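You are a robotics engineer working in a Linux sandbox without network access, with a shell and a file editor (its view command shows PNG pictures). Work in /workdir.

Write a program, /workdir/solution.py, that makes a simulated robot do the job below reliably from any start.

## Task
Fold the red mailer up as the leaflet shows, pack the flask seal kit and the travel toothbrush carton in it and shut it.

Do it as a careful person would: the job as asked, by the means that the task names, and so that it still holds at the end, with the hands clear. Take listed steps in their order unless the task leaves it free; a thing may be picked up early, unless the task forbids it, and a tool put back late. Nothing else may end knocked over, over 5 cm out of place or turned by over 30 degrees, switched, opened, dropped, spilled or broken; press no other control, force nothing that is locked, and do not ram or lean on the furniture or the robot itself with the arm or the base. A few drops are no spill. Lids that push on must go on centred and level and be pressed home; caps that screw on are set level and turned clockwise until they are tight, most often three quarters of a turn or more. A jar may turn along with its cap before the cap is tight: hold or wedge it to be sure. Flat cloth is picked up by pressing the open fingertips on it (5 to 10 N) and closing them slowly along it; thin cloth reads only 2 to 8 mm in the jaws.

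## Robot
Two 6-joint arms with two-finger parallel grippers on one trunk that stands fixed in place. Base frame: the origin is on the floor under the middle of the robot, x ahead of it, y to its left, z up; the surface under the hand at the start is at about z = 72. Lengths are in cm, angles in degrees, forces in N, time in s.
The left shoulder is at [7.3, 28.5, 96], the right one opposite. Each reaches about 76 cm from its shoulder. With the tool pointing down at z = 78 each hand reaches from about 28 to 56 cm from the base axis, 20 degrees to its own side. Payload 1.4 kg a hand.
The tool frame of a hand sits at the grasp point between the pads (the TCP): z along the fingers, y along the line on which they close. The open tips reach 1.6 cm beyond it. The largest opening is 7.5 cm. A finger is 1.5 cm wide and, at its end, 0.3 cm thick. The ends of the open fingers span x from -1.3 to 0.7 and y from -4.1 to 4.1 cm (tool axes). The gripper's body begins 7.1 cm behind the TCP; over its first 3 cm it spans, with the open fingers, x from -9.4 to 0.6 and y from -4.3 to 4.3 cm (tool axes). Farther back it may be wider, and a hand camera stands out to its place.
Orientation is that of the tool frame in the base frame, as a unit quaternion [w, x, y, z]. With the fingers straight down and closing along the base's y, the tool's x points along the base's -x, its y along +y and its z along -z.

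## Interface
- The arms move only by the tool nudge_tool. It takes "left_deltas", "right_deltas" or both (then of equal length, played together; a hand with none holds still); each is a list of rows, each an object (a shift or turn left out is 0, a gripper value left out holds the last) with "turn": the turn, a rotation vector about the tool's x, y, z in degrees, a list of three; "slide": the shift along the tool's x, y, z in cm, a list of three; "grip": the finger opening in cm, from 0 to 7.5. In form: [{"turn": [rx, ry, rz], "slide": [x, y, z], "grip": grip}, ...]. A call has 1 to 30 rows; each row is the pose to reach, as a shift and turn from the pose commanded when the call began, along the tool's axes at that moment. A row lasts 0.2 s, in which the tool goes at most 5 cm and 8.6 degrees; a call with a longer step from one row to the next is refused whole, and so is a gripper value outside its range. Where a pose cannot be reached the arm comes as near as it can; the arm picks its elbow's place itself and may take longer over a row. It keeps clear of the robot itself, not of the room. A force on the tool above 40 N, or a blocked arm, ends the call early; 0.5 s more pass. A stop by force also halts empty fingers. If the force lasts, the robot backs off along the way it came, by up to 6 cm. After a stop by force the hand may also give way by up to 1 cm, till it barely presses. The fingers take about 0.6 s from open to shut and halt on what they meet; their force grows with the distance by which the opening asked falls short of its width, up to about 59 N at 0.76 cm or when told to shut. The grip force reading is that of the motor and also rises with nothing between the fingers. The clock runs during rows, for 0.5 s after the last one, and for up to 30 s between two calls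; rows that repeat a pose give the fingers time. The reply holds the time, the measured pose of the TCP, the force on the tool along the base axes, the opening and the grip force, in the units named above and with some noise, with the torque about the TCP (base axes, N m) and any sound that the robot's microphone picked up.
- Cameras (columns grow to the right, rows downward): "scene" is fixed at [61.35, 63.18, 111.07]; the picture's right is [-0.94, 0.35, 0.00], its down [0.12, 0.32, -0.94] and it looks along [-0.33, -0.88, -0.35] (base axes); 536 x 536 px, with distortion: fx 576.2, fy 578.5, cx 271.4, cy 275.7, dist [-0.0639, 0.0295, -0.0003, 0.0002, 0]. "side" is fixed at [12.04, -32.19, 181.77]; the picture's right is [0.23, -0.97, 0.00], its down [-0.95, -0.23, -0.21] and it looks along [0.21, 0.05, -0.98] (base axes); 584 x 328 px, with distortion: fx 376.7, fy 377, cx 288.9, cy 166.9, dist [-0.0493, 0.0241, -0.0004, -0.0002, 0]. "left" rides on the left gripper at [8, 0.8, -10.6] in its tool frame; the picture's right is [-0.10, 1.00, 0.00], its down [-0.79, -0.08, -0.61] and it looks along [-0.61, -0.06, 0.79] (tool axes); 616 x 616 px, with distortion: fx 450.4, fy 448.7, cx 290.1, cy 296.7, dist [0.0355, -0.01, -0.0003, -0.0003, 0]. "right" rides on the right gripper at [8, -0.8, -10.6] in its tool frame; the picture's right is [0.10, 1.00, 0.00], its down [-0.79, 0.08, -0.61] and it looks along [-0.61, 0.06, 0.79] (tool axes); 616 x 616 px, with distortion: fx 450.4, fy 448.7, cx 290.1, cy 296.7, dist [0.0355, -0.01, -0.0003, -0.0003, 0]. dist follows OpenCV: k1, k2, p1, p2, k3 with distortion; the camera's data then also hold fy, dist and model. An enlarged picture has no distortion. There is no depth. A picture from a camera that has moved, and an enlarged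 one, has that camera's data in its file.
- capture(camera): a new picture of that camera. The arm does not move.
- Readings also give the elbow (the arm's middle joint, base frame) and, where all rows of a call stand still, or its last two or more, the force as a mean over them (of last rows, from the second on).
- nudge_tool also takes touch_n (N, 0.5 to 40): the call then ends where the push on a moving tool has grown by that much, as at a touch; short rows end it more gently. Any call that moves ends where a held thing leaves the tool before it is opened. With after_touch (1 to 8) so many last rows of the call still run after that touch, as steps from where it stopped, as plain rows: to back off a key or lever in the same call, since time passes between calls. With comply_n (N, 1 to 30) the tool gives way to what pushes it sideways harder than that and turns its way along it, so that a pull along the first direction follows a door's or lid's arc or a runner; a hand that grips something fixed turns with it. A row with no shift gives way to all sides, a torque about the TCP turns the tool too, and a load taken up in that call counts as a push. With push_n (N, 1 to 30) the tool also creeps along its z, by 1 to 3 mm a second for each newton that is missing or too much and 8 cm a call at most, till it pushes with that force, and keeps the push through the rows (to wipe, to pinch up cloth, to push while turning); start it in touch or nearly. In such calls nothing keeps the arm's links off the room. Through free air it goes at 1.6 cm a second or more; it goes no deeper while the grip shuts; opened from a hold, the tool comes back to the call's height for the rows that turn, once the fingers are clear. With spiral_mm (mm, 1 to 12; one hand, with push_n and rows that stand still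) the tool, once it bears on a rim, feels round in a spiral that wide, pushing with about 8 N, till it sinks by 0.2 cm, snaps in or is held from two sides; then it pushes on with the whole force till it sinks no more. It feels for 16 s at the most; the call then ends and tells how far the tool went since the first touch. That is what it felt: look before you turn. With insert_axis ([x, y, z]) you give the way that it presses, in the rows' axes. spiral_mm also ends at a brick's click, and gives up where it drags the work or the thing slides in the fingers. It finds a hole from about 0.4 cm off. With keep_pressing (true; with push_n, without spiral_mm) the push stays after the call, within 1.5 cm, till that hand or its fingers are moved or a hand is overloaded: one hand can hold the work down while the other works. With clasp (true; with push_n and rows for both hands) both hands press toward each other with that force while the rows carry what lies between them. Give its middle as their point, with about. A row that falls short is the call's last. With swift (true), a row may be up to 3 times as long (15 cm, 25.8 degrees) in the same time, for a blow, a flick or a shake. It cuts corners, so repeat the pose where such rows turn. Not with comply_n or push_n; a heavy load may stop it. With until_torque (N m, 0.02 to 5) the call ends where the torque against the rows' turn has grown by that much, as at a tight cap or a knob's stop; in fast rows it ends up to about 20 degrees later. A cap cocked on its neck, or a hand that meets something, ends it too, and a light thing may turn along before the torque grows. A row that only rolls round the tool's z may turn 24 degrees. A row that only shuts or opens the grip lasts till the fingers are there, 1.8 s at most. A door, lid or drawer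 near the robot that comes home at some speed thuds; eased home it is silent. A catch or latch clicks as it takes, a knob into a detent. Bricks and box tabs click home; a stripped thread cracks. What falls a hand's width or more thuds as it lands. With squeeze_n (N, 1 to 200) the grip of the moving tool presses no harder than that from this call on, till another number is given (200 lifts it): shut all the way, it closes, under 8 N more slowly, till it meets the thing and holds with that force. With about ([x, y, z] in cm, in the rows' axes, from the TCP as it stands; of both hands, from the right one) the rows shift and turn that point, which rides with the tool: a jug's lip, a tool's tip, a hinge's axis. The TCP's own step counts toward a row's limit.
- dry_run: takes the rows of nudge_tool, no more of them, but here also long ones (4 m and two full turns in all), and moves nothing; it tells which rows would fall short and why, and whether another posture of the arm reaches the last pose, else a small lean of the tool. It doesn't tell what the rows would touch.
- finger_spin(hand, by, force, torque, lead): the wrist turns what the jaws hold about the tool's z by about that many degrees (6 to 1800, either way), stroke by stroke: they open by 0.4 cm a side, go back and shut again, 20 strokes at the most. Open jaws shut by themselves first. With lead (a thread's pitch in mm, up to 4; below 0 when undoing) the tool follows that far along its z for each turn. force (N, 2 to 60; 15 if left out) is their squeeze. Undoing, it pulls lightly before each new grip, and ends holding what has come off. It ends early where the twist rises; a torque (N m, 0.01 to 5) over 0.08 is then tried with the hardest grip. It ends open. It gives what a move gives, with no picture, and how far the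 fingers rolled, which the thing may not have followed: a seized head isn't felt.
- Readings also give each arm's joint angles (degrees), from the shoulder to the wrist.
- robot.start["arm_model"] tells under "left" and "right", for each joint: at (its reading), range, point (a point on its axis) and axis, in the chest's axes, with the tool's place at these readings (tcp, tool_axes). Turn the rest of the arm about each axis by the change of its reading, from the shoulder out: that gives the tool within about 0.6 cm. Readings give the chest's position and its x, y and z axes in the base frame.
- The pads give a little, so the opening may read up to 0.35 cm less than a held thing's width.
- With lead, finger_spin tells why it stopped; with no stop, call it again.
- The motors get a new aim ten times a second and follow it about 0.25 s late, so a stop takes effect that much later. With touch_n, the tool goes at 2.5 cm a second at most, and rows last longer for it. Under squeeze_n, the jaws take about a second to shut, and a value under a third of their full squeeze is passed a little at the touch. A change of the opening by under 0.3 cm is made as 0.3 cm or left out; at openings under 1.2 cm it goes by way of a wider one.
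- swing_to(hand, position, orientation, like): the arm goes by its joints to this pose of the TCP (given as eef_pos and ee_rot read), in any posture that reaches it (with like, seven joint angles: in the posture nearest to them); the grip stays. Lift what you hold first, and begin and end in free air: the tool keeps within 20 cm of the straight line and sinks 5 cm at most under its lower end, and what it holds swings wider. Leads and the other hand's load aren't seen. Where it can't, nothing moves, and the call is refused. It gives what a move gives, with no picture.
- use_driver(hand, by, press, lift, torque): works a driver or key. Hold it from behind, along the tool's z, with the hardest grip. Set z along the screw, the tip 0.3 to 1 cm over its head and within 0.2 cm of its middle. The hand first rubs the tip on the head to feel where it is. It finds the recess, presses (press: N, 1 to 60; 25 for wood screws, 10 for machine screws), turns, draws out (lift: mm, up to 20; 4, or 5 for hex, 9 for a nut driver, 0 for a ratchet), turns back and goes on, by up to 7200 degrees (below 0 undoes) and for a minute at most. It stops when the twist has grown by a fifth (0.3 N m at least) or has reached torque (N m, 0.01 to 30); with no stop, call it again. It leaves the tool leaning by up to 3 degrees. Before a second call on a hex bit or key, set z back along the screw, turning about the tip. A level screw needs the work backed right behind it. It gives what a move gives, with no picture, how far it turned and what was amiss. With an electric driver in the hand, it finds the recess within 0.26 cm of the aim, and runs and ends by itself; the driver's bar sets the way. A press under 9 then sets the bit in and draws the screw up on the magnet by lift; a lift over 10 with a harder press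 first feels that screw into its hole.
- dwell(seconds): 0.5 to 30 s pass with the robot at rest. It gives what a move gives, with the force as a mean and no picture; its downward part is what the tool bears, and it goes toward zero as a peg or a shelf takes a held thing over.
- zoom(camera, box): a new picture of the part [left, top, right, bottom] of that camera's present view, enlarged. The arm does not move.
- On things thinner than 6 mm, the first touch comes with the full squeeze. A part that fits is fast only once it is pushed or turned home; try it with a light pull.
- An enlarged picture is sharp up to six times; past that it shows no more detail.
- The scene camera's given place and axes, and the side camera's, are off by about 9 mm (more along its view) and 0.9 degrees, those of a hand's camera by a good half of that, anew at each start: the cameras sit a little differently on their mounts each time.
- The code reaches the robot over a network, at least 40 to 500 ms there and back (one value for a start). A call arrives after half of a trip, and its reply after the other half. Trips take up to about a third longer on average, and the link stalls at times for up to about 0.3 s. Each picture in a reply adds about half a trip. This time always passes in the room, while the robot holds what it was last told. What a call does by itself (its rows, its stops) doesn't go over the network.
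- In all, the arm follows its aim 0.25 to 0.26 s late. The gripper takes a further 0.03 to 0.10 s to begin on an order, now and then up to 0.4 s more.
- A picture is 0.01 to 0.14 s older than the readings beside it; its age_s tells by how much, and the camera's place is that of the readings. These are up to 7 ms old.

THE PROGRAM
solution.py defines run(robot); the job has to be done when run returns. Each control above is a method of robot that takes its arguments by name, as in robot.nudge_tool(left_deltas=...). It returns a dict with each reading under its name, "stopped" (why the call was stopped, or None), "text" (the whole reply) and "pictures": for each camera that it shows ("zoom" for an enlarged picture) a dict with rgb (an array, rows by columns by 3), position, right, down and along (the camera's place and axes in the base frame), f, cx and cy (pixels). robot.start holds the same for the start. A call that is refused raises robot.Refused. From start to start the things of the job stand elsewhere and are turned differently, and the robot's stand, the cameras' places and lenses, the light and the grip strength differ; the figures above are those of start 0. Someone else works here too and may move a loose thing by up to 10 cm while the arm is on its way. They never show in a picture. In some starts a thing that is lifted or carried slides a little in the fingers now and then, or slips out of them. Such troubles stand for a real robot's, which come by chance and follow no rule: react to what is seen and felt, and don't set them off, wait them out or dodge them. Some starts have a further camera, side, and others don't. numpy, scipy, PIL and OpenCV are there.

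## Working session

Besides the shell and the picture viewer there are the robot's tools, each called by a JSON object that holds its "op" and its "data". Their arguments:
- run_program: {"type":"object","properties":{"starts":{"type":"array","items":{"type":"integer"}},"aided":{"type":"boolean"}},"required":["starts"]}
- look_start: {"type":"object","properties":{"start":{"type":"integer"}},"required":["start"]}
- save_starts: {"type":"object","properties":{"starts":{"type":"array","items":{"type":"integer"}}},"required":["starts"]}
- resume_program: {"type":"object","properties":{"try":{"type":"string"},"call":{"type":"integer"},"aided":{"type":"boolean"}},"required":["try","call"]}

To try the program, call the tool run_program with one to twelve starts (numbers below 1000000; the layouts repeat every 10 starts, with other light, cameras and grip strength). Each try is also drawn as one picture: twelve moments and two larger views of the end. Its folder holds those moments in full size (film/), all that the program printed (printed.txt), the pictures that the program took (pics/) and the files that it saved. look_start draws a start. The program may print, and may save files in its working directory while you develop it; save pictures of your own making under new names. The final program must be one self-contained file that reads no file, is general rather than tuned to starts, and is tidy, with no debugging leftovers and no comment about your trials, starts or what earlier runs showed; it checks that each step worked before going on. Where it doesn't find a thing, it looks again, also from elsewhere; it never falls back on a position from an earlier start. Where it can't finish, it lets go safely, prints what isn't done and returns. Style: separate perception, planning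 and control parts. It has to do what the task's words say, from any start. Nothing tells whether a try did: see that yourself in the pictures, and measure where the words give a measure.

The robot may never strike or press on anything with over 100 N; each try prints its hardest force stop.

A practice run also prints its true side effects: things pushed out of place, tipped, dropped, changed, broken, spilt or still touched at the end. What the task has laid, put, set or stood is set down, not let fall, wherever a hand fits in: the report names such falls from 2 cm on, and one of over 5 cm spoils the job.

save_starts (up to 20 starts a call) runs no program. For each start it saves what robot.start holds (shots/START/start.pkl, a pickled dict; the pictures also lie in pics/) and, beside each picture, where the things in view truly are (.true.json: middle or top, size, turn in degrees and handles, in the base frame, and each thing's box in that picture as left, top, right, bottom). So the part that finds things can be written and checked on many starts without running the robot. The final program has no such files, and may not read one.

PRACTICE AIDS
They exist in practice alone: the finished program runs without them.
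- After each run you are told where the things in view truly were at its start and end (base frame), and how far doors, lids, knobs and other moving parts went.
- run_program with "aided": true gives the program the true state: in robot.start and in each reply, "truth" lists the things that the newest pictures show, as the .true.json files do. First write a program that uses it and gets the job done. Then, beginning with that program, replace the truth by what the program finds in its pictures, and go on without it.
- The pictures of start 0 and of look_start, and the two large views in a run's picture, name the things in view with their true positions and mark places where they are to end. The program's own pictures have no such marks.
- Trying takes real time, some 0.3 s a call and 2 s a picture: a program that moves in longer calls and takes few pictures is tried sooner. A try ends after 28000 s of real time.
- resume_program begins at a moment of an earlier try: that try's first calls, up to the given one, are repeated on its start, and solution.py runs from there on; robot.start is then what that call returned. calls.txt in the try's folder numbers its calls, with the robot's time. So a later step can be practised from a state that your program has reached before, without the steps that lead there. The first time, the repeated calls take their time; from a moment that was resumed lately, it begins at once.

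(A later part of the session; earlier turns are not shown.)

```bash
cd /workdir; cat src/f_rig.py src/h_look.py src/c_box.py; cat dev/z_dev.py; cat dev/mk dev/lg
```

```text
# ===========================================================================
# Control
# ===========================================================================

class Rig:
    """Plays true poses on the two soft arms."""

    ROW_TIME = 0.2

    def __init__(self, robot, room):
        self.robot, self.room = robot, room
        self.left, self.right = Arm('left', robot.start), Arm('right', robot.start)
        self.arms = (self.left, self.right)
        self.adrift = set(self.arms)
        self.clicks = 0

    def other(self, arm):
        return self.left if arm is self.right else self.right

    def on_side(self, side):
        return self.right if side > 0 else self.left

    def call(self, control, **arguments):
        try:
            reply = getattr(self.robot, control)(**arguments)
        except self.robot.Refused as refusal:
            raise Trouble('%s was refused: %s' % (control, refusal))
        if 'left_eef_pos' in reply:
            for arm in self.arms:
                arm.read(reply)
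        self.clicks += 'click' in str(reply.get('heard'))
        return reply

    def wait(self, seconds):
        self.call('dwell', seconds=seconds)

    def picture(self, camera):
        return Picture(self.call('capture', camera=camera)['pictures'][camera], self.arms, camera)

    def _rows(self, paths, speed, turn):
        """The steps of each arm, cut into rows that the arms play together."""
        rows = {arm: [Step(arm.aim, None, arm.push)] for arm in paths}
        for steps in zip(*paths.values()):
            legs, count = {}, 1
            for arm, step in zip(paths, steps):
                last = rows[arm][-1]
                step = step if isinstance(step, Step) else Step(step)
                step = step._replace(push=last.push if step.push is None else np.asarray(step.push, float))
                distance, angle = gap(last.pose, step.pose)
                count = max(count, distance / speed / self.ROW_TIME, angle / turn / self.ROW_TIME,
                            np.linalg.norm(step.push - last.push) / 2.5)
                legs[arm] = last, step
            count = math.ceil(count - 1e-6)
            for arm, (last, step) in legs.items():
                rows[arm] += [Step(blend(last.pose, step.pose, s, arm.point), step.grip,
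                                   last.push + s * (step.push - last.push)) for s in np.arange(1, count + 1) / count]
        return {arm: steps[1:] for arm, steps in rows.items()}

    def _send(self, rows, options):
        """One call; returns the reply. Any stop makes the robot forget what both arms were told."""
        arguments, orders = dict(options), {}
        for arm, steps in rows.items():
            deltas = arguments[arm.name + '_deltas'] = []
            for step in steps:
                orders[arm] = step, arm.order(step.pose, step.push)
                D = inv(arm.sent) @ orders[arm][1]
                deltas.append({'slide': D[:3, 3].tolist(), 'turn': rotvec(D[:3, :3]).tolist()})
                if step.grip is not None:
                    deltas[-1]['grip'] = arm.grip = float(np.clip(step.grip, 0, FULL_OPEN))
        reply = self.call('nudge_tool', **arguments)
        for arm, (step, order) in orders.items():
            arm.sent, arm.aim, arm.push = order, step.pose, step.push
        return reply['stopped'] or ('out of reach' if 'out of reach' in reply['text'] else None)

    def play(self, paths, speed=12.0, turn=30.0, hold=0, slips=2, **options):
        """Lead one or both arms through their steps; card may slip in the fingers, any other stop is trouble."""
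        rows = {arm: steps + steps[-1:] * hold for arm, steps in self._rows(paths, speed, turn).items()}
        for first in range(0, len(rows[next(iter(rows))]), 30):
            stop = self._send({arm: steps[first:first + 30] for arm, steps in rows.items()}, options)
            if not stop:
                continue
            waiting = {arm: [Step(arm.aim, None, arm.push)] for arm in self.arms if arm not in rows}
            for arm in self.arms:
                arm.forget_aim()
                self.adrift.add(arm)
            row = re.search(r'row (\d+).*left the tool', stop)
            if not (row and slips):
                raise Trouble('the move ended early: %s' % stop)
            if waiting:
                self.play(waiting, slips=0)
            rest = {arm: steps[first + int(row.group(1)) - 1:] for arm, steps in rows.items()}
            return self.play(rest, speed, turn, 1, slips - 1, **options)

    def move(self, arm, *steps, **options):
        self.play({arm: steps}, **options)

    def settle(self, arm, T, tolerance=0.1, tries=3):
        """Bring the working point to its place in T; returns how far the aim had to lead it."""
        lead = np.zeros(3)
        self.move(arm, T, hold=1)
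        for _ in range(tries):
            miss = apply(T, arm.point) - apply(arm.pose, arm.point)
            if np.linalg.norm(miss) < tolerance:
                break
            lead += 0.8 * miss
            self.move(arm, shifted(T, lead), hold=1)
        return lead

    def track(self, arm, steps, lead=(0, 0, 0), limit=2.5, tolerance=0.3, **options):
        """Go through the steps one by one, leading the aim by what the working point has been falling short."""
        lead = np.array(lead, float)
        for step in steps:
            for _ in range(3):
                self.move(arm, step._replace(pose=shifted(step.pose, lead)), hold=1, **options)
                miss = apply(step.pose, arm.point) - apply(arm.pose, arm.point)
                lead += 0.7 * miss
                lead *= limit / max(limit, np.linalg.norm(lead))
                if np.linalg.norm(miss) < tolerance:
                    break
        return lead

    def _anchor(self, arm):
        """Tell the arm an absolute pose, so that what it was last told is known again."""
        order = arm.order(arm.aim, arm.push)
        x, y, z, w = Rotation.from_matrix(order[:3, :3]).as_quat()
        self.call('swing_to', hand=arm.name, position=order[:3, 3].tolist(), orientation=[w, x, y, z],
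                  like=np.insert(arm.q, 2, 0).tolist())
        arm.sent = order
        self.adrift.discard(arm)

    def go(self, arm, goal, grip=None, speed=18.0, hold=0):
        """Take the hand to a pose through free air; the fingers shut at the outset, and open once there is room."""
        if arm.margin(goal) < 0:
            raise Trouble('a pose is out of the %s arm\'s reach' % arm.name)
        way = plan_transit(self.room, arm, self.other(arm), goal, arm.opening)
        grips = [grip] * len(way)
        if grip is not None and grip > arm.opening + 0.3:
            tight = np.flatnonzero(self.room.clearance(arm, np.array([arm.aim] + way), grip)[:-1] < 1)
            wait = tight[-1] + 1 if len(tight) else 0
            way, grips, hold = way + [goal], ([None] * wait + grips + [grip])[:len(way) + 1], max(hold, 2)
        self.move(arm, *[Step(T, g, (0, 0, 0)) for T, g in zip(way, grips)], speed=speed, turn=36.0, hold=hold)
        if arm in self.adrift:
            self._anchor(arm)

    def park(self, arm):
        """Take a hand out of the other's way."""
        goal = placed(hand(0, 0, 180), TIP, (32, arm.side * 34, 90))
        if gap(arm.aim, goal)[0] > 1:
            self.go(arm, goal)


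class Lookout:
    """Takes the hands' cameras to where they can see, and keeps the room up to date."""

    SEARCH_SPOTS = [(x, y) for y in (22, -22, 42, -44, 0) for x in (36, 53)]

    def __init__(self, rig):
        self.rig, self.room = rig, rig.room
        self.fixed = [name for name in ('side', 'scene') if name in rig.robot.start['pictures']]

    def view(self, arm, target, distance, source):
        goal = plan_view(self.room, arm, self.rig.other(arm), np.asarray(target, float), distance, source)
        self.rig.go(arm, goal, FULL_OPEN, hold=2)
        return self.rig.picture(arm.name)

    def view_spot(self, x, y, distance):
        """A picture of a spot on the table from above, by the nearer hand."""
        arm = self.rig.left if y > 0 else self.rig.right
        back = arm.kin.point[0, :2] - (x, y)
        if abs(y) < 20:
            self.rig.park(self.rig.other(arm))
        return self.view(arm, (x, y, TABLE_Z), distance, (*(back / 110), 1))

    def find_blank(self, pictures):
        for spots in ([], [(42, 12), (42, -12)], self.SEARCH_SPOTS):
            pictures = pictures + [self.view_spot(x, y, 40) for x, y in spots]
            box, score = search_mailer(Mailer(43, 0, 0), pictures, (18, 30, 175), (3, 3, 10))
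            if score > 0.6:
                self.room.mailer, _ = search_mailer(box, pictures, (3, 3, 8), (1, 1, 2))
                return
        raise Trouble('the blank is nowhere to be seen')

    def survey(self):
        """Find the things roughly, then use the flat blank to learn how far the arms' readings are off."""
        rig, room = self.rig, self.room
        pictures = [Picture(data, rig.arms, name) for name, data in rig.robot.start['pictures'].items()]
        for article in (KIT, CARTON):
            for _, item in self._candidates(article, pictures)[:1]:
                room.items[article] = item
        self.find_blank(pictures)
        for seed in range(3):
            pictures = []
            for arm in rig.arms:
                rig.park(rig.other(arm))
                for T in plan_sightings(room, arm, rig.other(arm), 11, seed):
                    rig.go(arm, T, FULL_OPEN, hold=2)
                    pictures.append(rig.picture(arm.name))
            if self._calibrate(pictures):
                room.table_x = min(room.table_x, max(apply(room.mailer.pose, OUTLINE)[:, 0].min() + 2, 25.0))
                return
            for arm in rig.arms:
                arm.recalibrate(Errors(arm.kin))
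                rig.park(arm)
            self.find_blank([rig.picture(name) for name in self.fixed + ['left', 'right']])
        raise Trouble('the cameras do not agree about the blank')

    def _calibrate(self, pictures):
        """Fit the arms' errors to the pictures, each round starting from the last; tells whether they agree."""
        arms = self.rig.arms
        for rough in (True, False, False):
            sightings = list(filter(None, (sight_blank(picture, self.room.mailer, rough) for picture in pictures)))
            if len(sightings) < 4:
                return False
            errors, self.room.mailer, misses = calibrate(arms, sightings, self.room.mailer)
            for arm in arms:
                arm.recalibrate(errors[arm])
        return all(sum(s.arm is arm and miss < 3 for s, miss in zip(sightings, misses)) >= 9 for arm in arms)

    @staticmethod
    def _candidates(article, pictures):
        return sorted((found for p in pictures for found in search_item(article, p)), key=lambda found: -found[0])

    def item(self, article):
        """Look closely at where an article lies on the table; search for it if it is no longer there."""
        def leads():
            if article in self.room.items:
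                yield self.room.items[article].pose[:2, 3]
            for _, item in self._candidates(article, [self.rig.picture(name) for name in self.fixed])[:3]:
                yield item.pose[:2, 3]
            yield from self.SEARCH_SPOTS

        for spot in leads():
            for _ in range(3):
                found = self._candidates(article, [self.view_spot(*spot, 27)])
                if not found:
                    break
                score, item = found[0]
                if score > 0.7 and np.linalg.norm(item.pose[:2, 3] - spot) < 5:
                    self.room.items[article] = item
                    return item
                spot = item.pose[:2, 3]
        raise Trouble('the %s is nowhere to be seen on the table' % article.name)

    def still_there(self, arm, article):
        """Whether the article shows under the hand that hovers over it, and nowhere beside that place."""
        picture, item = self.rig.picture(arm.name), self.room.items[article]
        expected = grown(picture.paint([outline_of(item, picture)]), 0.7 * picture.scale(item.pose[:3, 3]))
        hue = opened(picture.hues[article.hue], 2)
        return (hue & expected).sum() > 0.93 * hue.sum() + 300

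    def follow(self, pictures, doubts):
        """Bring the mailer up to date, if the pictures make sense of it."""
        box, verdict = track_mailer(self.room.mailer, pictures, doubts)
        if verdict.sound:
            self.room.mailer = box
        return verdict.sound

    def _mailer_view(self, arm, back=0.15, aside=0.6):
        return self.view(arm, apply(self.room.mailer.pose, (0, 2, 2)), 37, (-back, arm.side * aside, 0.8))

    def mailer(self, **doubts):
        """Look at the mailer with both hands, which must be free."""
        for source in ((0.15, 0.6), (0.55, 0.45)):
            if self.follow([self._mailer_view(arm, *source) for arm in self.rig.arms], doubts):
                return self.room.mailer
        raise Trouble('the mailer does not look as it should')

    def held_mailer(self, arm, **doubts):
        """Look at the mailer with one hand while the other holds it."""
        if not self.follow([self._mailer_view(arm)], doubts):
            raise Trouble('the mailer has not stayed under the hand that holds it')
        return self.room.mailer

    def glance(self, **doubts):
        """Follow the mailer from where the hands are."""
        self.follow([self.rig.picture(arm.name) for arm in self.rig.arms], doubts)
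        return self.room.mailer


# ===========================================================================
# The mailer: u runs to its right, v to its back, w up; origin under the base's middle
# ===========================================================================

CARD = 0.26


def _mirror(points):
    return [(-u, v) for u, v in reversed(points)]


def _panels():
    """name: (parent, point on the crease, crease axis, outline on the flat blank); the base can tip on its rear crease."""
    notch = [(1.08 * math.cos(a), -11.45 + 1.08 * math.sin(a)) for a in np.linspace(math.pi, 0, 7)]
    corner = [(6.07 + 2.2 * math.cos(a), 25.0 + 2.2 * math.sin(a)) for a in np.linspace(0, math.pi / 2, 5)]
    panels = {
        'base': (None, (0, 5.15), (-1, 0), [(-9.84, -5.15), (9.84, -5.15), (9.84, 5.15), (-9.84, 5.15)]),
        'front': ('base', (0, -5.15), (-1, 0),
                  [(-9.55, -11.45)] + notch + [(9.55, -11.45), (9.55, -5.15), (-9.55, -5.15)]),
        'back': ('base', (0, 5.15), (1, 0), [(-9.55, 5.15), (9.55, 5.15), (9.55, 11.5), (-9.55, 11.5)]),
        'lid': ('back', (0, 11.5), (1, 0), [(-8.75, 11.5), (8.75, 11.5), (8.75, 21.35), (-8.75, 21.35)]),
        'flap': ('lid', (0, 21.3), (1, 0), [(-8.27, 21.3), (8.27, 21.3)] + corner + _mirror(corner)),
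    }
    ear = [(9.5, 5.5), (13.8, 5.5), (14.25, 5.95), (14.25, 9.66), (11.8, 11.11), (9.5, 11.28)]
    sided = {
        'front_ear': ('front', 9.5, [(u, -v) for u, v in reversed(ear)]),
        'back_ear': ('back', 9.5, ear),
        'outer': ('base', 9.84, [(9.84, -5.31), (16.17, -5.31), (16.17, 5.31), (9.84, 5.31)]),
        'top': ('outer', 16.13, [(16.13, -4.88), (16.8, -4.86), (16.8, 4.86), (16.13, 4.88)]),
        'inner': ('top', 16.8, [(16.8, -4.86), (22.97, -4.56), (22.97, 4.56), (16.8, 4.86)]),
        'wing': ('lid', 8.69, [(8.69, 11.8), (9.63, 11.9), (10.47, 12.23), (11.36, 12.79), (12.45, 13.79),
                               (13.24, 14.72), (14.12, 16.05), (14.12, 18.85), (8.69, 20.9)]),
    }
    for side, s in (('R', 1), ('L', -1)):
        for name, (parent, u, outline) in sided.items():
            parent = parent + side if parent in sided else parent
            panels[name + side] = (parent, (s * u, 0), (0, -s), outline if s > 0 else _mirror(outline))
    return panels


PANELS = _panels()
OUTLINE = np.array([(u, v, 0) for panel in PANELS.values() for u, v in panel[3]])


def _carried(crease):
    """The panels that move with a crease."""
    return [crease] + [name for child in PANELS if PANELS[child][0] == crease for name in _carried(child)]


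CARRIED = {name: _carried(name) for name in PANELS}


def panel_frames(angles):
    """Each panel's map from the flat blank into the box's frame."""
    frames = {}
    for name, (parent, point, axis, _) in PANELS.items():
        frames[name] = frames.get(parent, np.eye(4)) @ turn_about((*point, CARD / 2), (*axis, 0), angles[name])
    return frames


def _hull(outline):
    """Outward edge normals and offsets of an outline's convex hull."""
    corners = cv2.convexHull(np.array(outline, np.float32))[:, 0].astype(float)
    normals = unit((np.roll(corners, -1, 0) - corners)[:, ::-1] * (1, -1))
    normals *= np.sign(((corners - corners.mean(0)) * normals).sum(1))[:, None]
    return normals, (normals * corners).sum(1)


HULLS = {name: _hull(panel[3]) for name, panel in PANELS.items()}


class Mailer:
    """Where the mailer lies and how far each crease is bent."""

    def __init__(self, x, y, yaw, angles=None):
        self.x, self.y, self.yaw = float(x), float(y), float(wrap(yaw))
        self.angles = dict(dict.fromkeys(PANELS, 0.0), **(angles or {}))
        self.pose = on_table(x, y, yaw)

    def bent(self, **angles):
        return Mailer(self.x, self.y, self.yaw, dict(self.angles, **angles))

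    def at(self, x, y, yaw):
        return Mailer(x, y, yaw, self.angles)

    def frames(self):
        return {name: self.pose @ F for name, F in panel_frames(self.angles).items()}

    def gaps(self, points):
        """Distance of the points from each panel."""
        result = {}
        for name, F in self.frames().items():
            P = apply(inv(F), points)
            normals, offsets = HULLS[name]
            beside = np.maximum((P[..., :2] @ normals.T - offsets).max(-1), 0)
            result[name] = np.hypot(beside, np.maximum(np.abs(P[..., 2] - CARD / 2) - CARD / 2, 0))
        return result


Article = namedtuple('Article', 'name hue size')
Item = namedtuple('Item', 'pose size')
KIT = Article('flask seal kit', 'green', (7.5, 5.2, 1.8))
CARTON = Article('travel toothbrush carton', 'purple', (12.5, 3.2, 1.8))


# ---- development harness: logs truth beside the estimates, and saves what each look had
import pickle, time, traceback, sys
def log(*a):
    s = ' '.join(str(np.round(x, 2).tolist()) if isinstance(x, (np.ndarray, float, tuple)) else str(x) for x in a)
    with open('log.txt', 'a') as f: f.write(s + '\n')
NAMES = {'front wall':'front','back wall':'back','lid':'lid','tuck flap':'flap'}
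for _s,_l in (('left','L'),('right','R')):
    for _a,_b in (('front ear','front_ear'),('back ear','back_ear'),('outer wall','outer'),('wall top','top'),('inner wall','inner'),('lid wing','wing')): NAMES[_s+' '+_a]=_b+_l
def short(n): return n.replace('front_ear','fe').replace('back_ear','be').replace('outer','o').replace('inner','i').replace('top','t').replace('wing','w')
def where(): return ' '.join('%s:%d' % (f.name, f.lineno) for f in traceback.extract_tb(sys.exc_info()[2])[-4:])
def caller(): return next((f.name for f in traceback.extract_stack()[::-1] if f.name.startswith('_') and f.name not in ('_track_mailer', '_send', '_anchor', '_run_code', '_run_module_as_main', '_mailer_view')), '')
DEV = dict(n=0, base=0, truth={}, fresh={}, looks=[], gauge=np.eye(4), t=0)
class DevRig(Rig):
    def call(s, control, **kw):
        DEV['n'] += 1
        r = Rig.call(s, control, **kw); DEV['t'] = r.get('t', DEV['t'])
        if control in ('capture', 'zoom'):
            fresh = {t['name']: t for t in r.get('truth') or []}; DEV['truth'].update(fresh); DEV['last'] = fresh
        for l in r['text'].split('\n'):
            if l and not l.startswith(('t:','left_','right_','chest','taken')) and 'joints allow' not in l and 'times; it has' not in l: log('>>', DEV['n'], caller(), l[:200])
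        if r.get('stopped'): log('stopped', r['stopped'][:200])
        return r
    def picture(s, camera):
        p = Rig.picture(s, camera); p.truth = DEV['last']
        p.record = dict(camera=camera, n=DEV['n'], truth=p.truth, arms=[(a.name, a.errors.values, a.pose, a.opening) for a in s.arms])
        return p
    def play(s, paths, *args, **kw):
        Rig.play(s, paths, *args, **kw)
        g = arms_gap(*[a.balls(a.aim, a.opening) for a in s.arms])
        if g < 1.5: log('   !! arms gap', float(g), caller())
        if DEV.get('verbose') and s.room.mailer is not None and 'go' not in [f.name for f in traceback.extract_stack()[-4:]]:
            B = s.room.mailer.pose
            for a in paths: log('     ', DEV['n'], a.name[0], 'at', np.round(apply(inv(B) @ a.pose, a.point), 1), 'aim', np.round(apply(inv(B) @ a.aim, a.point), 1), 'F', np.round(a.force @ B[:3, :3]).astype(int), 'o', a.opening)
            if SPY and 'settle' not in [f.name for f in traceback.extract_stack()[-4:]]:
                s.call('capture', camera=SPY); P, ang, tilt = true_state(DEV['last']); old = DEV.setdefault('spied', {})
                new = {k: a for k, a in ang.items() if abs(a - old.get(k, 0)) > 1.6}; old.update(new); D = inv(B) @ P if P is not None else np.eye(4)
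                log('          true', '(%.1f %.1f %.0f)' % (D[0, 3], D[1, 3], bearing(D[0, 0], D[1, 0])), 'tilt%d' % tilt if tilt else '', ' '.join('%s=%.0f' % (short(k), a) for k, a in sorted(new.items())))
def true_state(seen):
    ang = {NAMES.get(n[11:], n): t['now'] for n, t in seen.items() if 'now' in t and n.startswith('red mailer')}
    t = seen.get('red mailer')
    return (None if t is None else DEV['gauge'] @ on_table(*t['centre'][:2], t['yaw'])), ang, (t or {}).get('tilt')
class DevLookout(Lookout):
    def survey(s):
        Lookout.survey(s)
        t = DEV['truth'].get('red mailer'); b = s.room.mailer
        if t: DEV['gauge'] = b.pose @ inv(on_table(*t['centre'][:2], t['yaw'])); log('blank', DEV['cal'], b.x, b.y, b.yaw, 'true', t['centre'], t['yaw'])
        pass
    def item(s, article):
        it = Lookout.item(s, article); t = DEV['truth'].get(article.name)
        if t: log('#%d' % DEV['n'], article.hue, it.pose[:2, 3], 'err', it.pose[:2, 3] - apply(DEV['gauge'], t['centre'])[:2], '%.0f' % (wrap(2 * (bearing(*it.pose[:2, 0]) - t['yaw'] - bearing(*DEV['gauge'][:2, 0]))) / 2), it.size)
        return it
    def still_there(s, arm, article):
        r = Lookout.still_there(s, arm, article)
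        if not r: log('   NOT still there', DEV['n'])
        return r
_track_mailer = track_mailer
def track_mailer(e, pictures, doubts):
    box, v = _track_mailer(e, pictures, doubts)
    seen = {}
    for p in pictures: seen.update(p.truth)
    P, ang, tilt = true_state(seen); txt = ''
    if P is not None:
        D = inv(P) @ box.pose; txt = 'err(%.1f %.1f %.0f)%s' % (D[0, 3], D[1, 3], bearing(D[0, 0], D[1, 0]), ' tilt%d' % tilt if tilt else '')
    show = [k for k in PANELS if k in ang and (k in doubts or abs(box.angles[k] - ang[k]) > 3.5)]
    log('#%d' % DEV['n'], caller(), 'box %.1f %.1f %.0f' % (box.x, box.y, box.yaw), txt, '' if v.sound else 'BAD', ' '.join('%s=%.0f/%.0f' % (short(k), box.angles[k], ang[k]) for k in show))
    DEV['looks'].append(dict(pictures=[p.record for p in pictures], expected=(e.x, e.y, e.yaw, e.angles), doubts=doubts, gauge=DEV['gauge'], got=(box.x, box.y, box.yaw, box.angles), caller=caller()))
    pickle.dump(DEV['looks'], open('looks.pkl', 'wb'))
    return box, v
_calibrate = calibrate
def calibrate(arms, sightings, box):
    r = _calibrate(arms, sightings, box); DEV.setdefault('cal', []).append((len(sightings), round(float(r[2].max()), 1))); return r
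class DevJob(Job):
    def until(s, done, action, tries=3, **doubts):
        def logged(attempt):
            name = getattr(action, 'func', action).__name__; s.save()
            log('==', name, [getattr(a, 'hue', a) for a in getattr(action, 'args', ())], attempt, 'call', DEV['n'], 't', DEV['t'])
            DEV['verbose'] = name in VERBOSE
            DEV['actions'] = DEV.get('actions', 0) + 1
            if DEV['actions'] > ACTIONS: raise StopIteration
            try: action(attempt)
            except Trouble as e: log('TROUBLE', e, where()); raise
            finally: DEV['verbose'] = False
        Job.until(s, done, logged, tries, **doubts)
    def save(s):
        b = s.box
        DEV.setdefault('states', {})[DEV['n']] = dict(box=(b.x, b.y, b.yaw, b.angles), items={k.hue: tuple(v) for k, v in s.room.items.items()}, table_x=s.room.table_x, latched=set(s.latched), packed=[tuple(i) for i in s.packed], errors=[a.errors.values for a in s.rig.arms], gauge=DEV['gauge'])
        pickle.dump(DEV['states'], open('states.pkl', 'wb'))
def run(robot):
    first = 0
    if RESUME:
        folder, call, first = RESUME
        import glob
        st = pickle.load(open(glob.glob('/workdir/runs/%s/**/start.pkl' % folder, recursive=True)[0], 'rb'))
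        states = pickle.load(open(glob.glob('/workdir/runs/%s/**/states.pkl' % folder, recursive=True)[0], 'rb'))
        S = states[min(k for k in states if k >= call)]
        now = robot.start; robot.start = st
    job = DevJob(robot, DevRig, DevLookout)
    pickle.dump({k: v for k, v in robot.start.items()}, open('start.pkl', 'wb'))
    if RESUME:
        DEV['n'] = call; DEV['gauge'] = S['gauge']; job.room.mailer = Mailer(*S['box']); job.room.table_x = S['table_x']; job.latched = S['latched']; job.packed = [Item(*i) for i in S['packed']]
        job.room.items = {a: Item(*S['items'][a.hue]) for a in (KIT, CARTON) if a.hue in S['items']}
        for a, v in zip(job.rig.arms, S['errors']): a.errors = Errors(a.kin, v); a.read(now); a.forget_aim()
    for name, step in job.steps()[first:LAST]:
        try: step()
        except StopIteration: break
        except Trouble as e:
            log('FAILED', name, e, where()); back_off(job.rig); return
    job.save(); log('DONE call', DEV['n'], 't', DEV['t'])
#!/bin/bash
# dev/mk "RESUME=None; LAST=9; VERBOSE=()"
cd /workdir; (cat src/[a-j]_*.py dev/z_dev.py; echo "RESUME=None; LAST=9; VERBOSE=(); SPY=None; ACTIONS=999"; echo "$1") > solution.py; python3 -m py_compile solution.py
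#!/bin/bash
# dev/lg run [start] : the logs of a run
for d in /workdir/runs/$(printf %03d $1)_start${2:-*}; do [ -f $d/log.txt ] && { echo "--- $(basename $d)"; sed 's/front_ear/fe/g; s/back_ear/be/g' $d/log.txt | cut -c1-220; }; done
```

```bash
cd /workdir; cat dev/y_side.py; cat src/e_plan.py; cat src/b_robot.py
```

```text
def grip_front(rig, arm, grasp):
    box = rig.room.mailer; arm.point = TIP; T = box.pose @ grasp
    rig.go(arm, shifted(T, -4.5 * T[:3, 2]), 3.5)
    rig.settle(arm, T, 0.2, 1)
    rig.move(arm, Step(arm.aim, 0.0), hold=3, squeeze_n=30); rig.st(arm, 'gripped')
    return inv(box.frames()['front']) @ arm.aim

def right_back(rig, side, top=94):
    arm = rig.on_side(side); box = rig.room.mailer; f = Flank(box, side); arm.point = TIP
    def at(a, force=0.0, off=0.0): return pushing(box.bent(back=a), 'wing' + f.letter, (side * 11.5, 16.8), f.axes(60, -15, -160), force, off)
    a0 = box.angles['back']; T = at(a0, 0, 1.2).pose
    rig.go(arm, shifted(T, f.vector(4, 0, 1)), 0.0)
    rig.move(arm, T, *[at(a, 1) for a in np.linspace(a0, top, 4)], speed=7, hold=2); rig.st(arm); rig.see('pushed', ('side',))
    T = at(76).pose
    rig.move(arm, at(76), shifted(T, f.vector(5, 0, 1))); rig.see('righted', ('side',))

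SIDE_POSTURES = {45: (50, -10, -90), 90: (35, -12, -90), 135: (15, -15, -90), 175: (0, -15, -90)}
def side_wall(rig, side):
    arm, holder = rig.on_side(side), rig.on_side(-side); park(rig, arm)
    box = rig.room.mailer
    held = grip_front(rig, holder, wall_grasp(box, -4.6 * side, -35 * side, 90 + 90 * side))
    def holding(wall, force, move=np.eye(4)): return Step(move @ box.bent(front=wall).frames()['front'] @ held, None, -force * UP)
    rig.move(holder, holding(box.angles['front'], 6), holding(86, 12), speed=5, hold=2); rig.st(holder); rig.see('held', ('side',))
    first = box.angles['back'] < 84
    if first: right_back(rig, side)
    f = Flank(rig.room.mailer, side); k = f.letter
    c = Crease(f, (9.84, -2.4), (1, 0), -90, -10); arm.point = TIP
    rig.go(arm, c.rest(50, 15.5, 2), 0.0)
    lead = rig.settle(arm, c.rest(50, 14.8, 0.5), 0.2, 1)
    rig.move(holder, holding(84, 0), holding(82, 0, shifted(turn_about(f.point(-23, 0, 0), f.vector(0, -side, 0), 3), 0.6 * UP)), speed=5, hold=2); rig.see('lifted', ('side', arm.name))
    rig.move(arm, *[shifted(c.rest(50, r, 0.3), lead) for r in (13.5, 10.6)], speed=5, hold=1); rig.st(arm)
    rig.move(holder, holding(84, 3), holding(87, 12), speed=5, hold=2); rig.st(holder)
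    box = rig.see('under', ('side',)); f = Flank(box, side)
    def at(a):
        total = max(a - 90, 0)
        b = box.bent(**{'outer' + k: min(a, 90), 'top' + k: 0.6 * total, 'inner' + k: 0.4 * total}); F = b.frames()['inner' + k]
        R = f.axes(*between(a, SIDE_POSTURES)); opening = np.interp(a, (125, 170), (0, 7.4))
        T = against(b, 'inner' + k, (side * 20.4, -2.4), R, opening, pad_point(R, opening, f.vector(-1, 0, 0)))
        return Step(T, opening, np.interp(a, (80, 100), (1.5, 3.3)) * F[:3, 2] + np.interp(a, (90, 130), (0, 1.5)) * side * F[:3, 0])
    for a0, a1 in ((15, 90), (90, 175)):
        rig.move(arm, *map(at, np.linspace(a0, a1, 9)), speed=6, hold=2); rig.st(arm); rig.see('a%d' % a1, ('side',))
    def over(w, opening, lean=0, F=3, u=9.65): return Step(f.tip((lean, -15, -90), (u, -2.4, w)), opening, -F * UP)
    rig.move(arm, over(5, 7.4), over(3.5, 6.0), over(2.0, 3.6), speed=5, hold=2); rig.st(arm); rig.see('3', ('side',))
    rig.move(arm, over(2.2, 0, 0, -1, 9.5), hold=8, squeeze_n=30); rig.st(arm); rig.see('sq', ('side',))
    if first:
        release(rig, holder); box = rig.see('front free', ('side',))
        g = Flank(box, -side)
        def wing(a, force=0.0, off=0.0): return pushing(box.bent(back=a), 'wing' + g.letter, (-side * 11.5, 16.8), g.axes(60, -15, -160), force, off)
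        T = wing(76, 0, 1.2).pose
        rig.go(holder, shifted(T, g.vector(4, 0, 1)), 0.0)
        rig.move(holder, T, *[wing(a, 1) for a in np.linspace(78, 90, 3)], speed=7, hold=2); rig.st(holder); rig.see('pushed', ('side',))
    rig.move(arm, over(3.0, arm.opening + 0.5, 0, 0, 9.5), hold=3, squeeze_n=200); rig.st(arm); rig.see('ajar', ('side',))
    rig.move(arm, over(3.0, 0, 0, 0, 9.5), hold=8, squeeze_n=17); rig.st(arm); rig.see('sq6', ('side',))
    for w, F in ((2.5, 16), (2.0, 22), (1.5, 28)):
        rig.move(arm, over(w, None, 0, F, 9.5), speed=3, hold=2); rig.st(arm); rig.see('down', ('side',))
    rig.move(arm, over(1.5, 3.0, 0, 0, 9.5), hold=3, squeeze_n=200); rig.st(arm); rig.see('open', ('side',))
    T = f.tip((0, -15, -90), (9.4, -1.5, 6.7))
    rig.move(arm, over(8.5, None, 0, 0, 9.5), Step(shifted(T, 1.5 * UP), 0), hold=3)
    lead = rig.settle(arm, shifted(T, 0.7 * UP), 0.1, 2)
    for F in (10, 18):
        rig.move(arm, Step(shifted(T, lead), None, -F * UP), hold=2); rig.st(arm); rig.see('F%d' % F, ('side',))
    rig.move(arm, Step(T, None, (0, 0, 0)), shifted(T, 4 * UP))
    if first: rig.move(holder, wing(80), shifted(wing(80).pose, g.vector(5, 0, 1)))
    else: release(rig, holder)
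    rig.see('side done')

def release(rig, holder):
    rig.move(holder, Step(holder.aim, None, (0, 0, 0)), hold=1); rig.move(holder, Step(holder.aim, 3.0), hold=2, squeeze_n=200)
    rig.move(holder, shifted(holder.aim, -5 * holder.aim[:3, 2]))


# ===========================================================================
# Planning: what the arms must keep clear of, and ways through it
# ===========================================================================

Step = namedtuple('Step', 'pose grip push', defaults=(None, None))


def box_gap(points, centre, size):
    """Distance of points from a box that is square to their axes."""
    return np.linalg.norm(np.maximum(np.abs(points - centre) - np.multiply(size, 0.5), 0), axis=-1)


class Room:
    """The things on the table as last seen."""

    KEEP_OUT = (((0, 0, 75), (34.4, 108, 30)), ((-4, 0, 110), (20, 30, 60)), ((85, -60, 85), (50, 84, 40)))

    def __init__(self):
        self.mailer = None
        self.items = {}
        self.table_x = 32.0

    def gaps(self, points):
        """Distance of the points from each thing."""
        result = {'table': points[..., 2] - TABLE_Z}
        for i, (centre, size) in enumerate(self.KEEP_OUT):
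            result['zone%d' % i] = box_gap(points, centre, size)
        for name, item in self.items.items():
            result[name] = box_gap(apply(inv(item.pose), points), 0, item.size)
        if self.mailer is not None:
            result.update(self.mailer.gaps(points))
        return result

    def clearance(self, arm, T, opening, other=None, skip=()):
        """The least gap between the arm and anything else, at each of the stacked poses T."""
        centres = arm.balls(T, opening)
        least = (np.min([g for name, g in self.gaps(centres).items() if name not in skip], 0) - BALL_RADII).min(-1)
        if other is not None:
            least = np.minimum(least, arms_gap(centres, other.balls(other.pose, other.opening)) - ARMS_APART)
        return least


ARMS_APART = 1.0


def arms_gap(centres, others):
    a, b = centres[..., COARSE, :], others[..., COARSE, :]
    d = np.linalg.norm(a[..., :, None, :] - b[..., None, :, :], axis=-1)
    return (d - BALL_RADII[COARSE, None] - BALL_RADII[COARSE]).min((-1, -2))


COARSE = np.flatnonzero((BALL_RADII > 0.5) | (BALL_DEPTH > 1))
JOINT_REACH = np.array([0.8, 0.8, 0.7, 0.5, 0.4, 0.2])


def plan_transit(room, arm, other, goal, opening, berth=2.0):
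    """Poses that lead the arm to the goal through free air, found by two trees that grow in joint space."""
    kin = arm.kin
    ends = [kin.solve(arm.aim), kin.solve(goal)]
    end_poses = kin.chain(ends)[0]
    end_gaps = room.clearance(arm, end_poses, opening, other)
    least_margin = min(3.0, arm.margin(end_poses).min() - 0.5)

    def length(a, b):
        return np.abs(a - b) @ JOINT_REACH

    def line(a, b, step):
        return np.linspace(a, b, int(length(a, b) / step) + 2)[1:]

    def free(a, b):
        q = line(a, b, 2.0)
        T = kin.chain(q)[0]
        need = np.min([np.minimum(berth, g - 0.25 + 0.08 * length(q, e)) for g, e in zip(end_gaps, ends)], 0)
        return arm.margin(T).min() >= least_margin and (room.clearance(arm, T, opening, other) >= need).all()

    def search():
        rng = np.random.default_rng(0)
        trees = [[[ends[0]]], [[ends[1]]]]
        for k in range(600):
            mine, theirs = trees[k % 2], trees[1 - k % 2]
            if k < 8:
                target = kin.solve(shifted(end_poses[k % 2], (6, 12, 20, 28)[k // 2] * unit((-(k // 4) / 2, 0, 1))))
            else:
                target = ends[0] + rng.uniform(-0.1, 1.1, 6) * (ends[1] - ends[0]) + rng.normal(0, 22, 6)
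            branch = min(mine, key=lambda path: length(path[-1], target))
            target = branch[-1] + (target - branch[-1]) * min(1, 40 / (length(branch[-1], target) + 1e-6))
            if not free(branch[-1], target):
                continue
            mine.append(branch + [target])
            for far in sorted(theirs, key=lambda path: length(path[-1], target))[:3]:
                if free(target, far[-1]):
                    return (mine[-1] + far[::-1])[::1 - 2 * (k % 2)]
        raise Trouble('no free way for the %s arm' % arm.name)

    path = ends if free(*ends) else search()
    i = 0
    while i < len(path) - 2:
        j = next(j for j in range(len(path) - 1, i, -1) if j == i + 1 or free(path[i], path[j]))
        path, i = path[:i + 1] + path[j:], i + 1
    return list(kin.chain(np.concatenate([line(a, b, 5.0) for a, b in zip(path, path[1:])]))[0][:-1]) + [goal]


# ===========================================================================
# The robot: kinematics, the errors of its readings, and its bulk
# ===========================================================================

TIP = np.array([-0.2, 0.0, 1.6])
FULL_OPEN = 7.5
JOINT_STIFFNESS = np.array([80.0, 80.0, 80.0, 13.0, 12.0, 13.0])
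JOINT_STICTION = np.array([0.17, 0.42, 0.28, 0.25, 0.28, 0.22])


class Kinematics:
    """One arm: shoulder yaw, three pitches, wrist yaw and roll, from the robot's own description."""

    def __init__(self, model, chest):
        keep = [0, 1, 3, 4, 5, 6]
        self.at = np.array(model['at'], float)[keep]
        self.range = np.array(model['range'], float)[keep]
        self.point = np.array(model['point'], float)[keep] + chest
        self.axis = unit(np.array(model['axis'], float)[keep])
        self.tool = pose(nearest_rotation(np.transpose(model['tool_axes'])), np.add(model['tcp'], chest))
        T, p, axes = self.chain([0, 0, 90, 0, 90, 0])
        centre = np.array([p[4, 0], p[0, 1], p[5, 2]])
        self.sense = np.sign(axes[0, 2])
        self.wrist = apply(inv(T), centre) * (1, 0, 1)
        self.shoulder = (p[1, 0] - p[0, 0], p[1, 2])
        self.links = (p[2, 2] - p[1, 2], np.linalg.norm(p[3] - p[2]), centre[0] - p[3, 0])
        self.crook = bearing(p[3, 0] - p[2, 0], p[3, 2] - p[2, 2])

    def chain(self, q):
        """Tool pose, and each joint's point and axis, at the joint angles q."""
        q = np.asarray(q, float)
        T = pose(p=np.zeros(q.shape[:-1] + (3,)))
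        points, axes = [], []
        for i in range(6):
            points.append(apply(T, self.point[i]))
            axes.append(T[..., :3, :3] @ self.axis[i])
            T = T @ turn_about(self.point[i], self.axis[i], q[..., i] - self.at[i])
        return T @ self.tool, np.stack(points, -2), np.stack(axes, -2)

    def solve(self, T):
        """Joint angles for a tool pose; beyond the arm's length the elbow comes out of its range."""
        upper, fore, last = self.links
        d = apply(T, self.wrist) - self.point[0]
        yaw = bearing(d[..., 0], d[..., 1])
        R = rot(UP, -yaw) @ T[..., :3, :3]
        x, z = R[..., 0], R[..., 2]
        pitch = bearing(z[..., 0], -z[..., 2])
        out = np.hypot(d[..., 0], d[..., 1]) - self.shoulder[0] - last * cosd(pitch)
        up = d[..., 2] + self.point[0, 2] - self.shoulder[1] + last * sind(pitch)
        c = (out ** 2 + up ** 2 - upper ** 2 - fore ** 2) / (2 * upper * fore)
        bend = np.degrees(np.arccos(np.clip(c, -1, 1)))
        shoulder = 90 - bearing(out, up) - bearing(upper + fore * cosd(bend), fore * sind(bend))
        elbow = bend + self.crook - 100 * np.maximum(c - 1, 0)
        x0 = np.stack([-sind(pitch), 0 * pitch, -cosd(pitch)], -1)
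        roll = bearing((x * x0).sum(-1), (x * np.cross(z, x0)).sum(-1))
        swing = np.degrees(np.arcsin(np.clip(-z[..., 1], -1, 1)))
        return np.stack([self.sense * yaw, shoulder, elbow, wrap(pitch - shoulder - elbow + 90),
                         90 + self.sense * swing, self.sense * roll], -1)

    def margin(self, q):
        """Degrees left to the nearest end of a joint; a nearly straight elbow counts as one."""
        low = np.maximum(self.range[:, 0], (-180, -180, self.crook + 12, -180, 12, -180))
        high = np.minimum(self.range[:, 1], (180, 180, 180, 180, 168, 180))
        return np.minimum(q - low, high - q).min(-1)

    def gravity(self, q):
        """Rough torque of the arm's own weight on each joint (N m)."""
        T, points, axes = self.chain(q)
        torque = np.zeros(np.shape(q))
        for mass, centre, joint in ((1.5, points[..., 1:3, :].mean(-2), 1), (1.0, points[..., 2:4, :].mean(-2), 2),
                                    (0.4, points[..., 4, :], 3), (1.0, apply(T, (-4.3, 0, -10)), 5)):
            moment = (np.cross(centre[..., None, :] - points, -0.0981 * mass * UP) * axes).sum(-1)
            torque[..., :joint + 1] += moment[..., :joint + 1]
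        return torque


class Errors:
    """How an arm truly lies against its readings: joint offsets, sag, its base and its camera's mount."""

    SPREAD = np.array([1.0, 1.0, 1.0, 3.5, 2.0, 2.0] + [0.35, 0.35, 0.7] + [0.5] * 3
                      + [0.01, 0.1, 0.1, 0.3, 0.3, 0.3] + [0.8] * 3 + [1.5, 0.4, 0.4])

    def __init__(self, kin, values=None):
        self.kin = kin
        self.values = np.zeros(24) if values is None else np.asarray(values, float)
        v = self.values
        self.offset, self.sag = v[:6], v[12:18]
        self.mount = pose(from_rotvec(v[9:12]), v[6:9])
        R = from_rotvec(v[18:21])
        self.base = pose(R, v[21:24] + kin.point[0] - R @ kin.point[0])

    def true_joints(self, q):
        return q + self.offset + self.sag * self.kin.gravity(q)

    def true_pose(self, q):
        return self.base @ self.kin.chain(self.true_joints(q))[0]

    def readings(self, T):
        """The joint readings at which the tool truly has the pose T."""
        q = self.kin.solve(inv(self.base) @ T)
        return q - self.offset - self.sag * self.kin.gravity(q - self.offset)


def _finger_balls():
    """Balls [x, y, z, radius] that fill a finger whose pad lies in the plane y = 0."""
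    balls = []
    for z, back, thick in ((1.38, -0.9, 0.3), (0.9, -1.3, 0.4), (0.3, -1.8, 0.55), (-0.4, -2.3, 0.75),
                           (-1.3, -3.0, 1.05), (-2.4, -4.0, 1.5), (-3.7, -5.7, 2.1), (-5.6, -9.4, 2.7)):
        r = max(thick / 2, 0.2)
        count = max(2, math.ceil((0.55 - back - 2 * r) / (1.8 * r)) + 1)
        balls += [(x, thick / 2, z, r) for x in np.linspace(back + r, 0.55 - r, count)]
    return np.array(balls)


def _palm_balls():
    balls = [(x, y, -8.5, 1.5) for x in (-8.0, -5.6, -3.2, -0.8) for y in (-2.9, -1.0, 1.0, 2.9)]
    balls += [(-4.3, 0, z, 3.1) for z in (-11.5, -14.0, -16.5, -19.0)]
    balls += [(x, 0.15 * x, -11.5, 1.0) for x in (0.0, 1.6, 3.2, 4.8, 6.4)]
    return np.array(balls + [(8.6, 1.3, -11.2, 1.9)])


FINGER_BALLS, PALM_BALLS = _finger_balls(), _palm_balls()
FINGERS = 2 * len(FINGER_BALLS)
NO_LOAD = np.tile((-4.3, 0.0, -12.0), (5, 1))
ARM_RADII = [4.2, 4.5, 5.5, 5.2, 4.6, 4.2, 4.0, 3.8, 3.8, 3.2, 3.2, 3.0]
BALL_RADII = np.r_[FINGER_BALLS[:, 3], FINGER_BALLS[:, 3], PALM_BALLS[:, 3], [1.5] * len(NO_LOAD), ARM_RADII]
BALL_DEPTH = np.r_[FINGER_BALLS[:, 2], FINGER_BALLS[:, 2], np.full(len(BALL_RADII) - FINGERS, -10.0)]


def finger_centres(opening):
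    finger = FINGER_BALLS[:, :3] + np.multiply.outer(opening, (0, 0.5, 0))[..., None, :]
    return np.concatenate([finger, finger * (1, -1, 1)], -2)


def resting(R, opening, point, target):
    """The pose with axes R that has `point` over the target and its lowest fingertip at the target's height."""
    T = placed(R, point, target)
    lowest = (apply(T, finger_centres(opening))[:, 2] - BALL_RADII[:FINGERS]).min()
    return shifted(T, (target[2] - lowest) * UP)


def camera_pose(picture):
    return pose(nearest_rotation(np.column_stack([picture[axis] for axis in ('right', 'down', 'along')])),
                picture['position'])


class Arm:
    """What is known of one arm: where it is, and what it was last told."""

    def __init__(self, name, start):
        self.name = name
        self.side = 1 if name == 'left' else -1
        self.kin = Kinematics(start['arm_model'][name], np.array(start['chest position'], float))
        self.errors = Errors(self.kin)
        self.load = NO_LOAD
        self.read(start)
        self.forget_aim()
        self.mount = inv(self.raw) @ camera_pose(start['pictures'][name])

    def read(self, reply):
        w, x, y, z = reply[self.name + '_ee_rot']
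        self.raw = pose(Rotation.from_quat((x, y, z, w)).as_matrix(), reply[self.name + '_eef_pos'])
        self.q = self.kin.solve(self.raw)
        self.pose = self.errors.true_pose(self.q)
        self.force = np.array(reply.get(self.name + '_mean force', reply[self.name + '_wrist_force']))
        self.opening = reply[self.name + '_grip_width']
        self.squeeze = reply[self.name + '_finger_force']

    def forget_aim(self):
        self.sent, self.aim = self.raw, self.pose
        self.push, self.point, self.grip = np.zeros(3), TIP, self.opening
        self.wanted, self.lead = self.q, np.zeros(6)

    def recalibrate(self, errors):
        self.errors = errors
        self.pose, self.aim = errors.true_pose(self.q), errors.true_pose(self.wanted)

    def camera(self, T):
        return T @ self.mount @ self.errors.mount

    def margin(self, T):
        return self.kin.margin(self.errors.readings(T))

    def order(self, T, push):
        """The next pose to ask for, so that the soft, sticky arm gets to the true pose T and exerts `push`."""
        q = self.errors.readings(T)
        self.lead = np.clip(self.lead + 2.5 * (q - self.wanted), -JOINT_STICTION, JOINT_STICTION)
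        self.wanted = q
        _, points, axes = self.kin.chain(q + self.errors.offset)
        torque = np.cross(axes, apply(T, self.point) - points) @ push / 100
        q = q + self.lead + np.degrees(torque / JOINT_STIFFNESS)
        return self.kin.chain(np.clip(q, self.kin.range[:, 0] + 1, self.kin.range[:, 1] - 1))[0]

    def balls(self, T, opening):
        """Centres of the balls that fill the fingers, hand, load and arm (radii: BALL_RADII)."""
        _, points, _ = self.kin.chain(self.kin.solve(T))
        shoulder, elbow, pitch = (points[..., joint, :] for joint in (1, 2, 3))
        centre = apply(T, self.kin.wrist)
        out = unit(points[..., 4, :] - centre)
        arm = [shoulder + s * (elbow - shoulder) for s in (0.6, 0.8)]
        arm += [elbow + s * (pitch - elbow) for s in np.linspace(0, 1, 7)]
        arm += [centre + 5 * out, centre + 8 * out, (pitch + centre + 7 * out) / 2]
        fingers = apply(T, finger_centres(np.broadcast_to(opening, T.shape[:-2])))
        palm = apply(T, np.concatenate([PALM_BALLS[:, :3] * (1, self.side, 1), self.load]))
        return np.concatenate([fingers, palm, np.stack(arm, -2)], -2)
```

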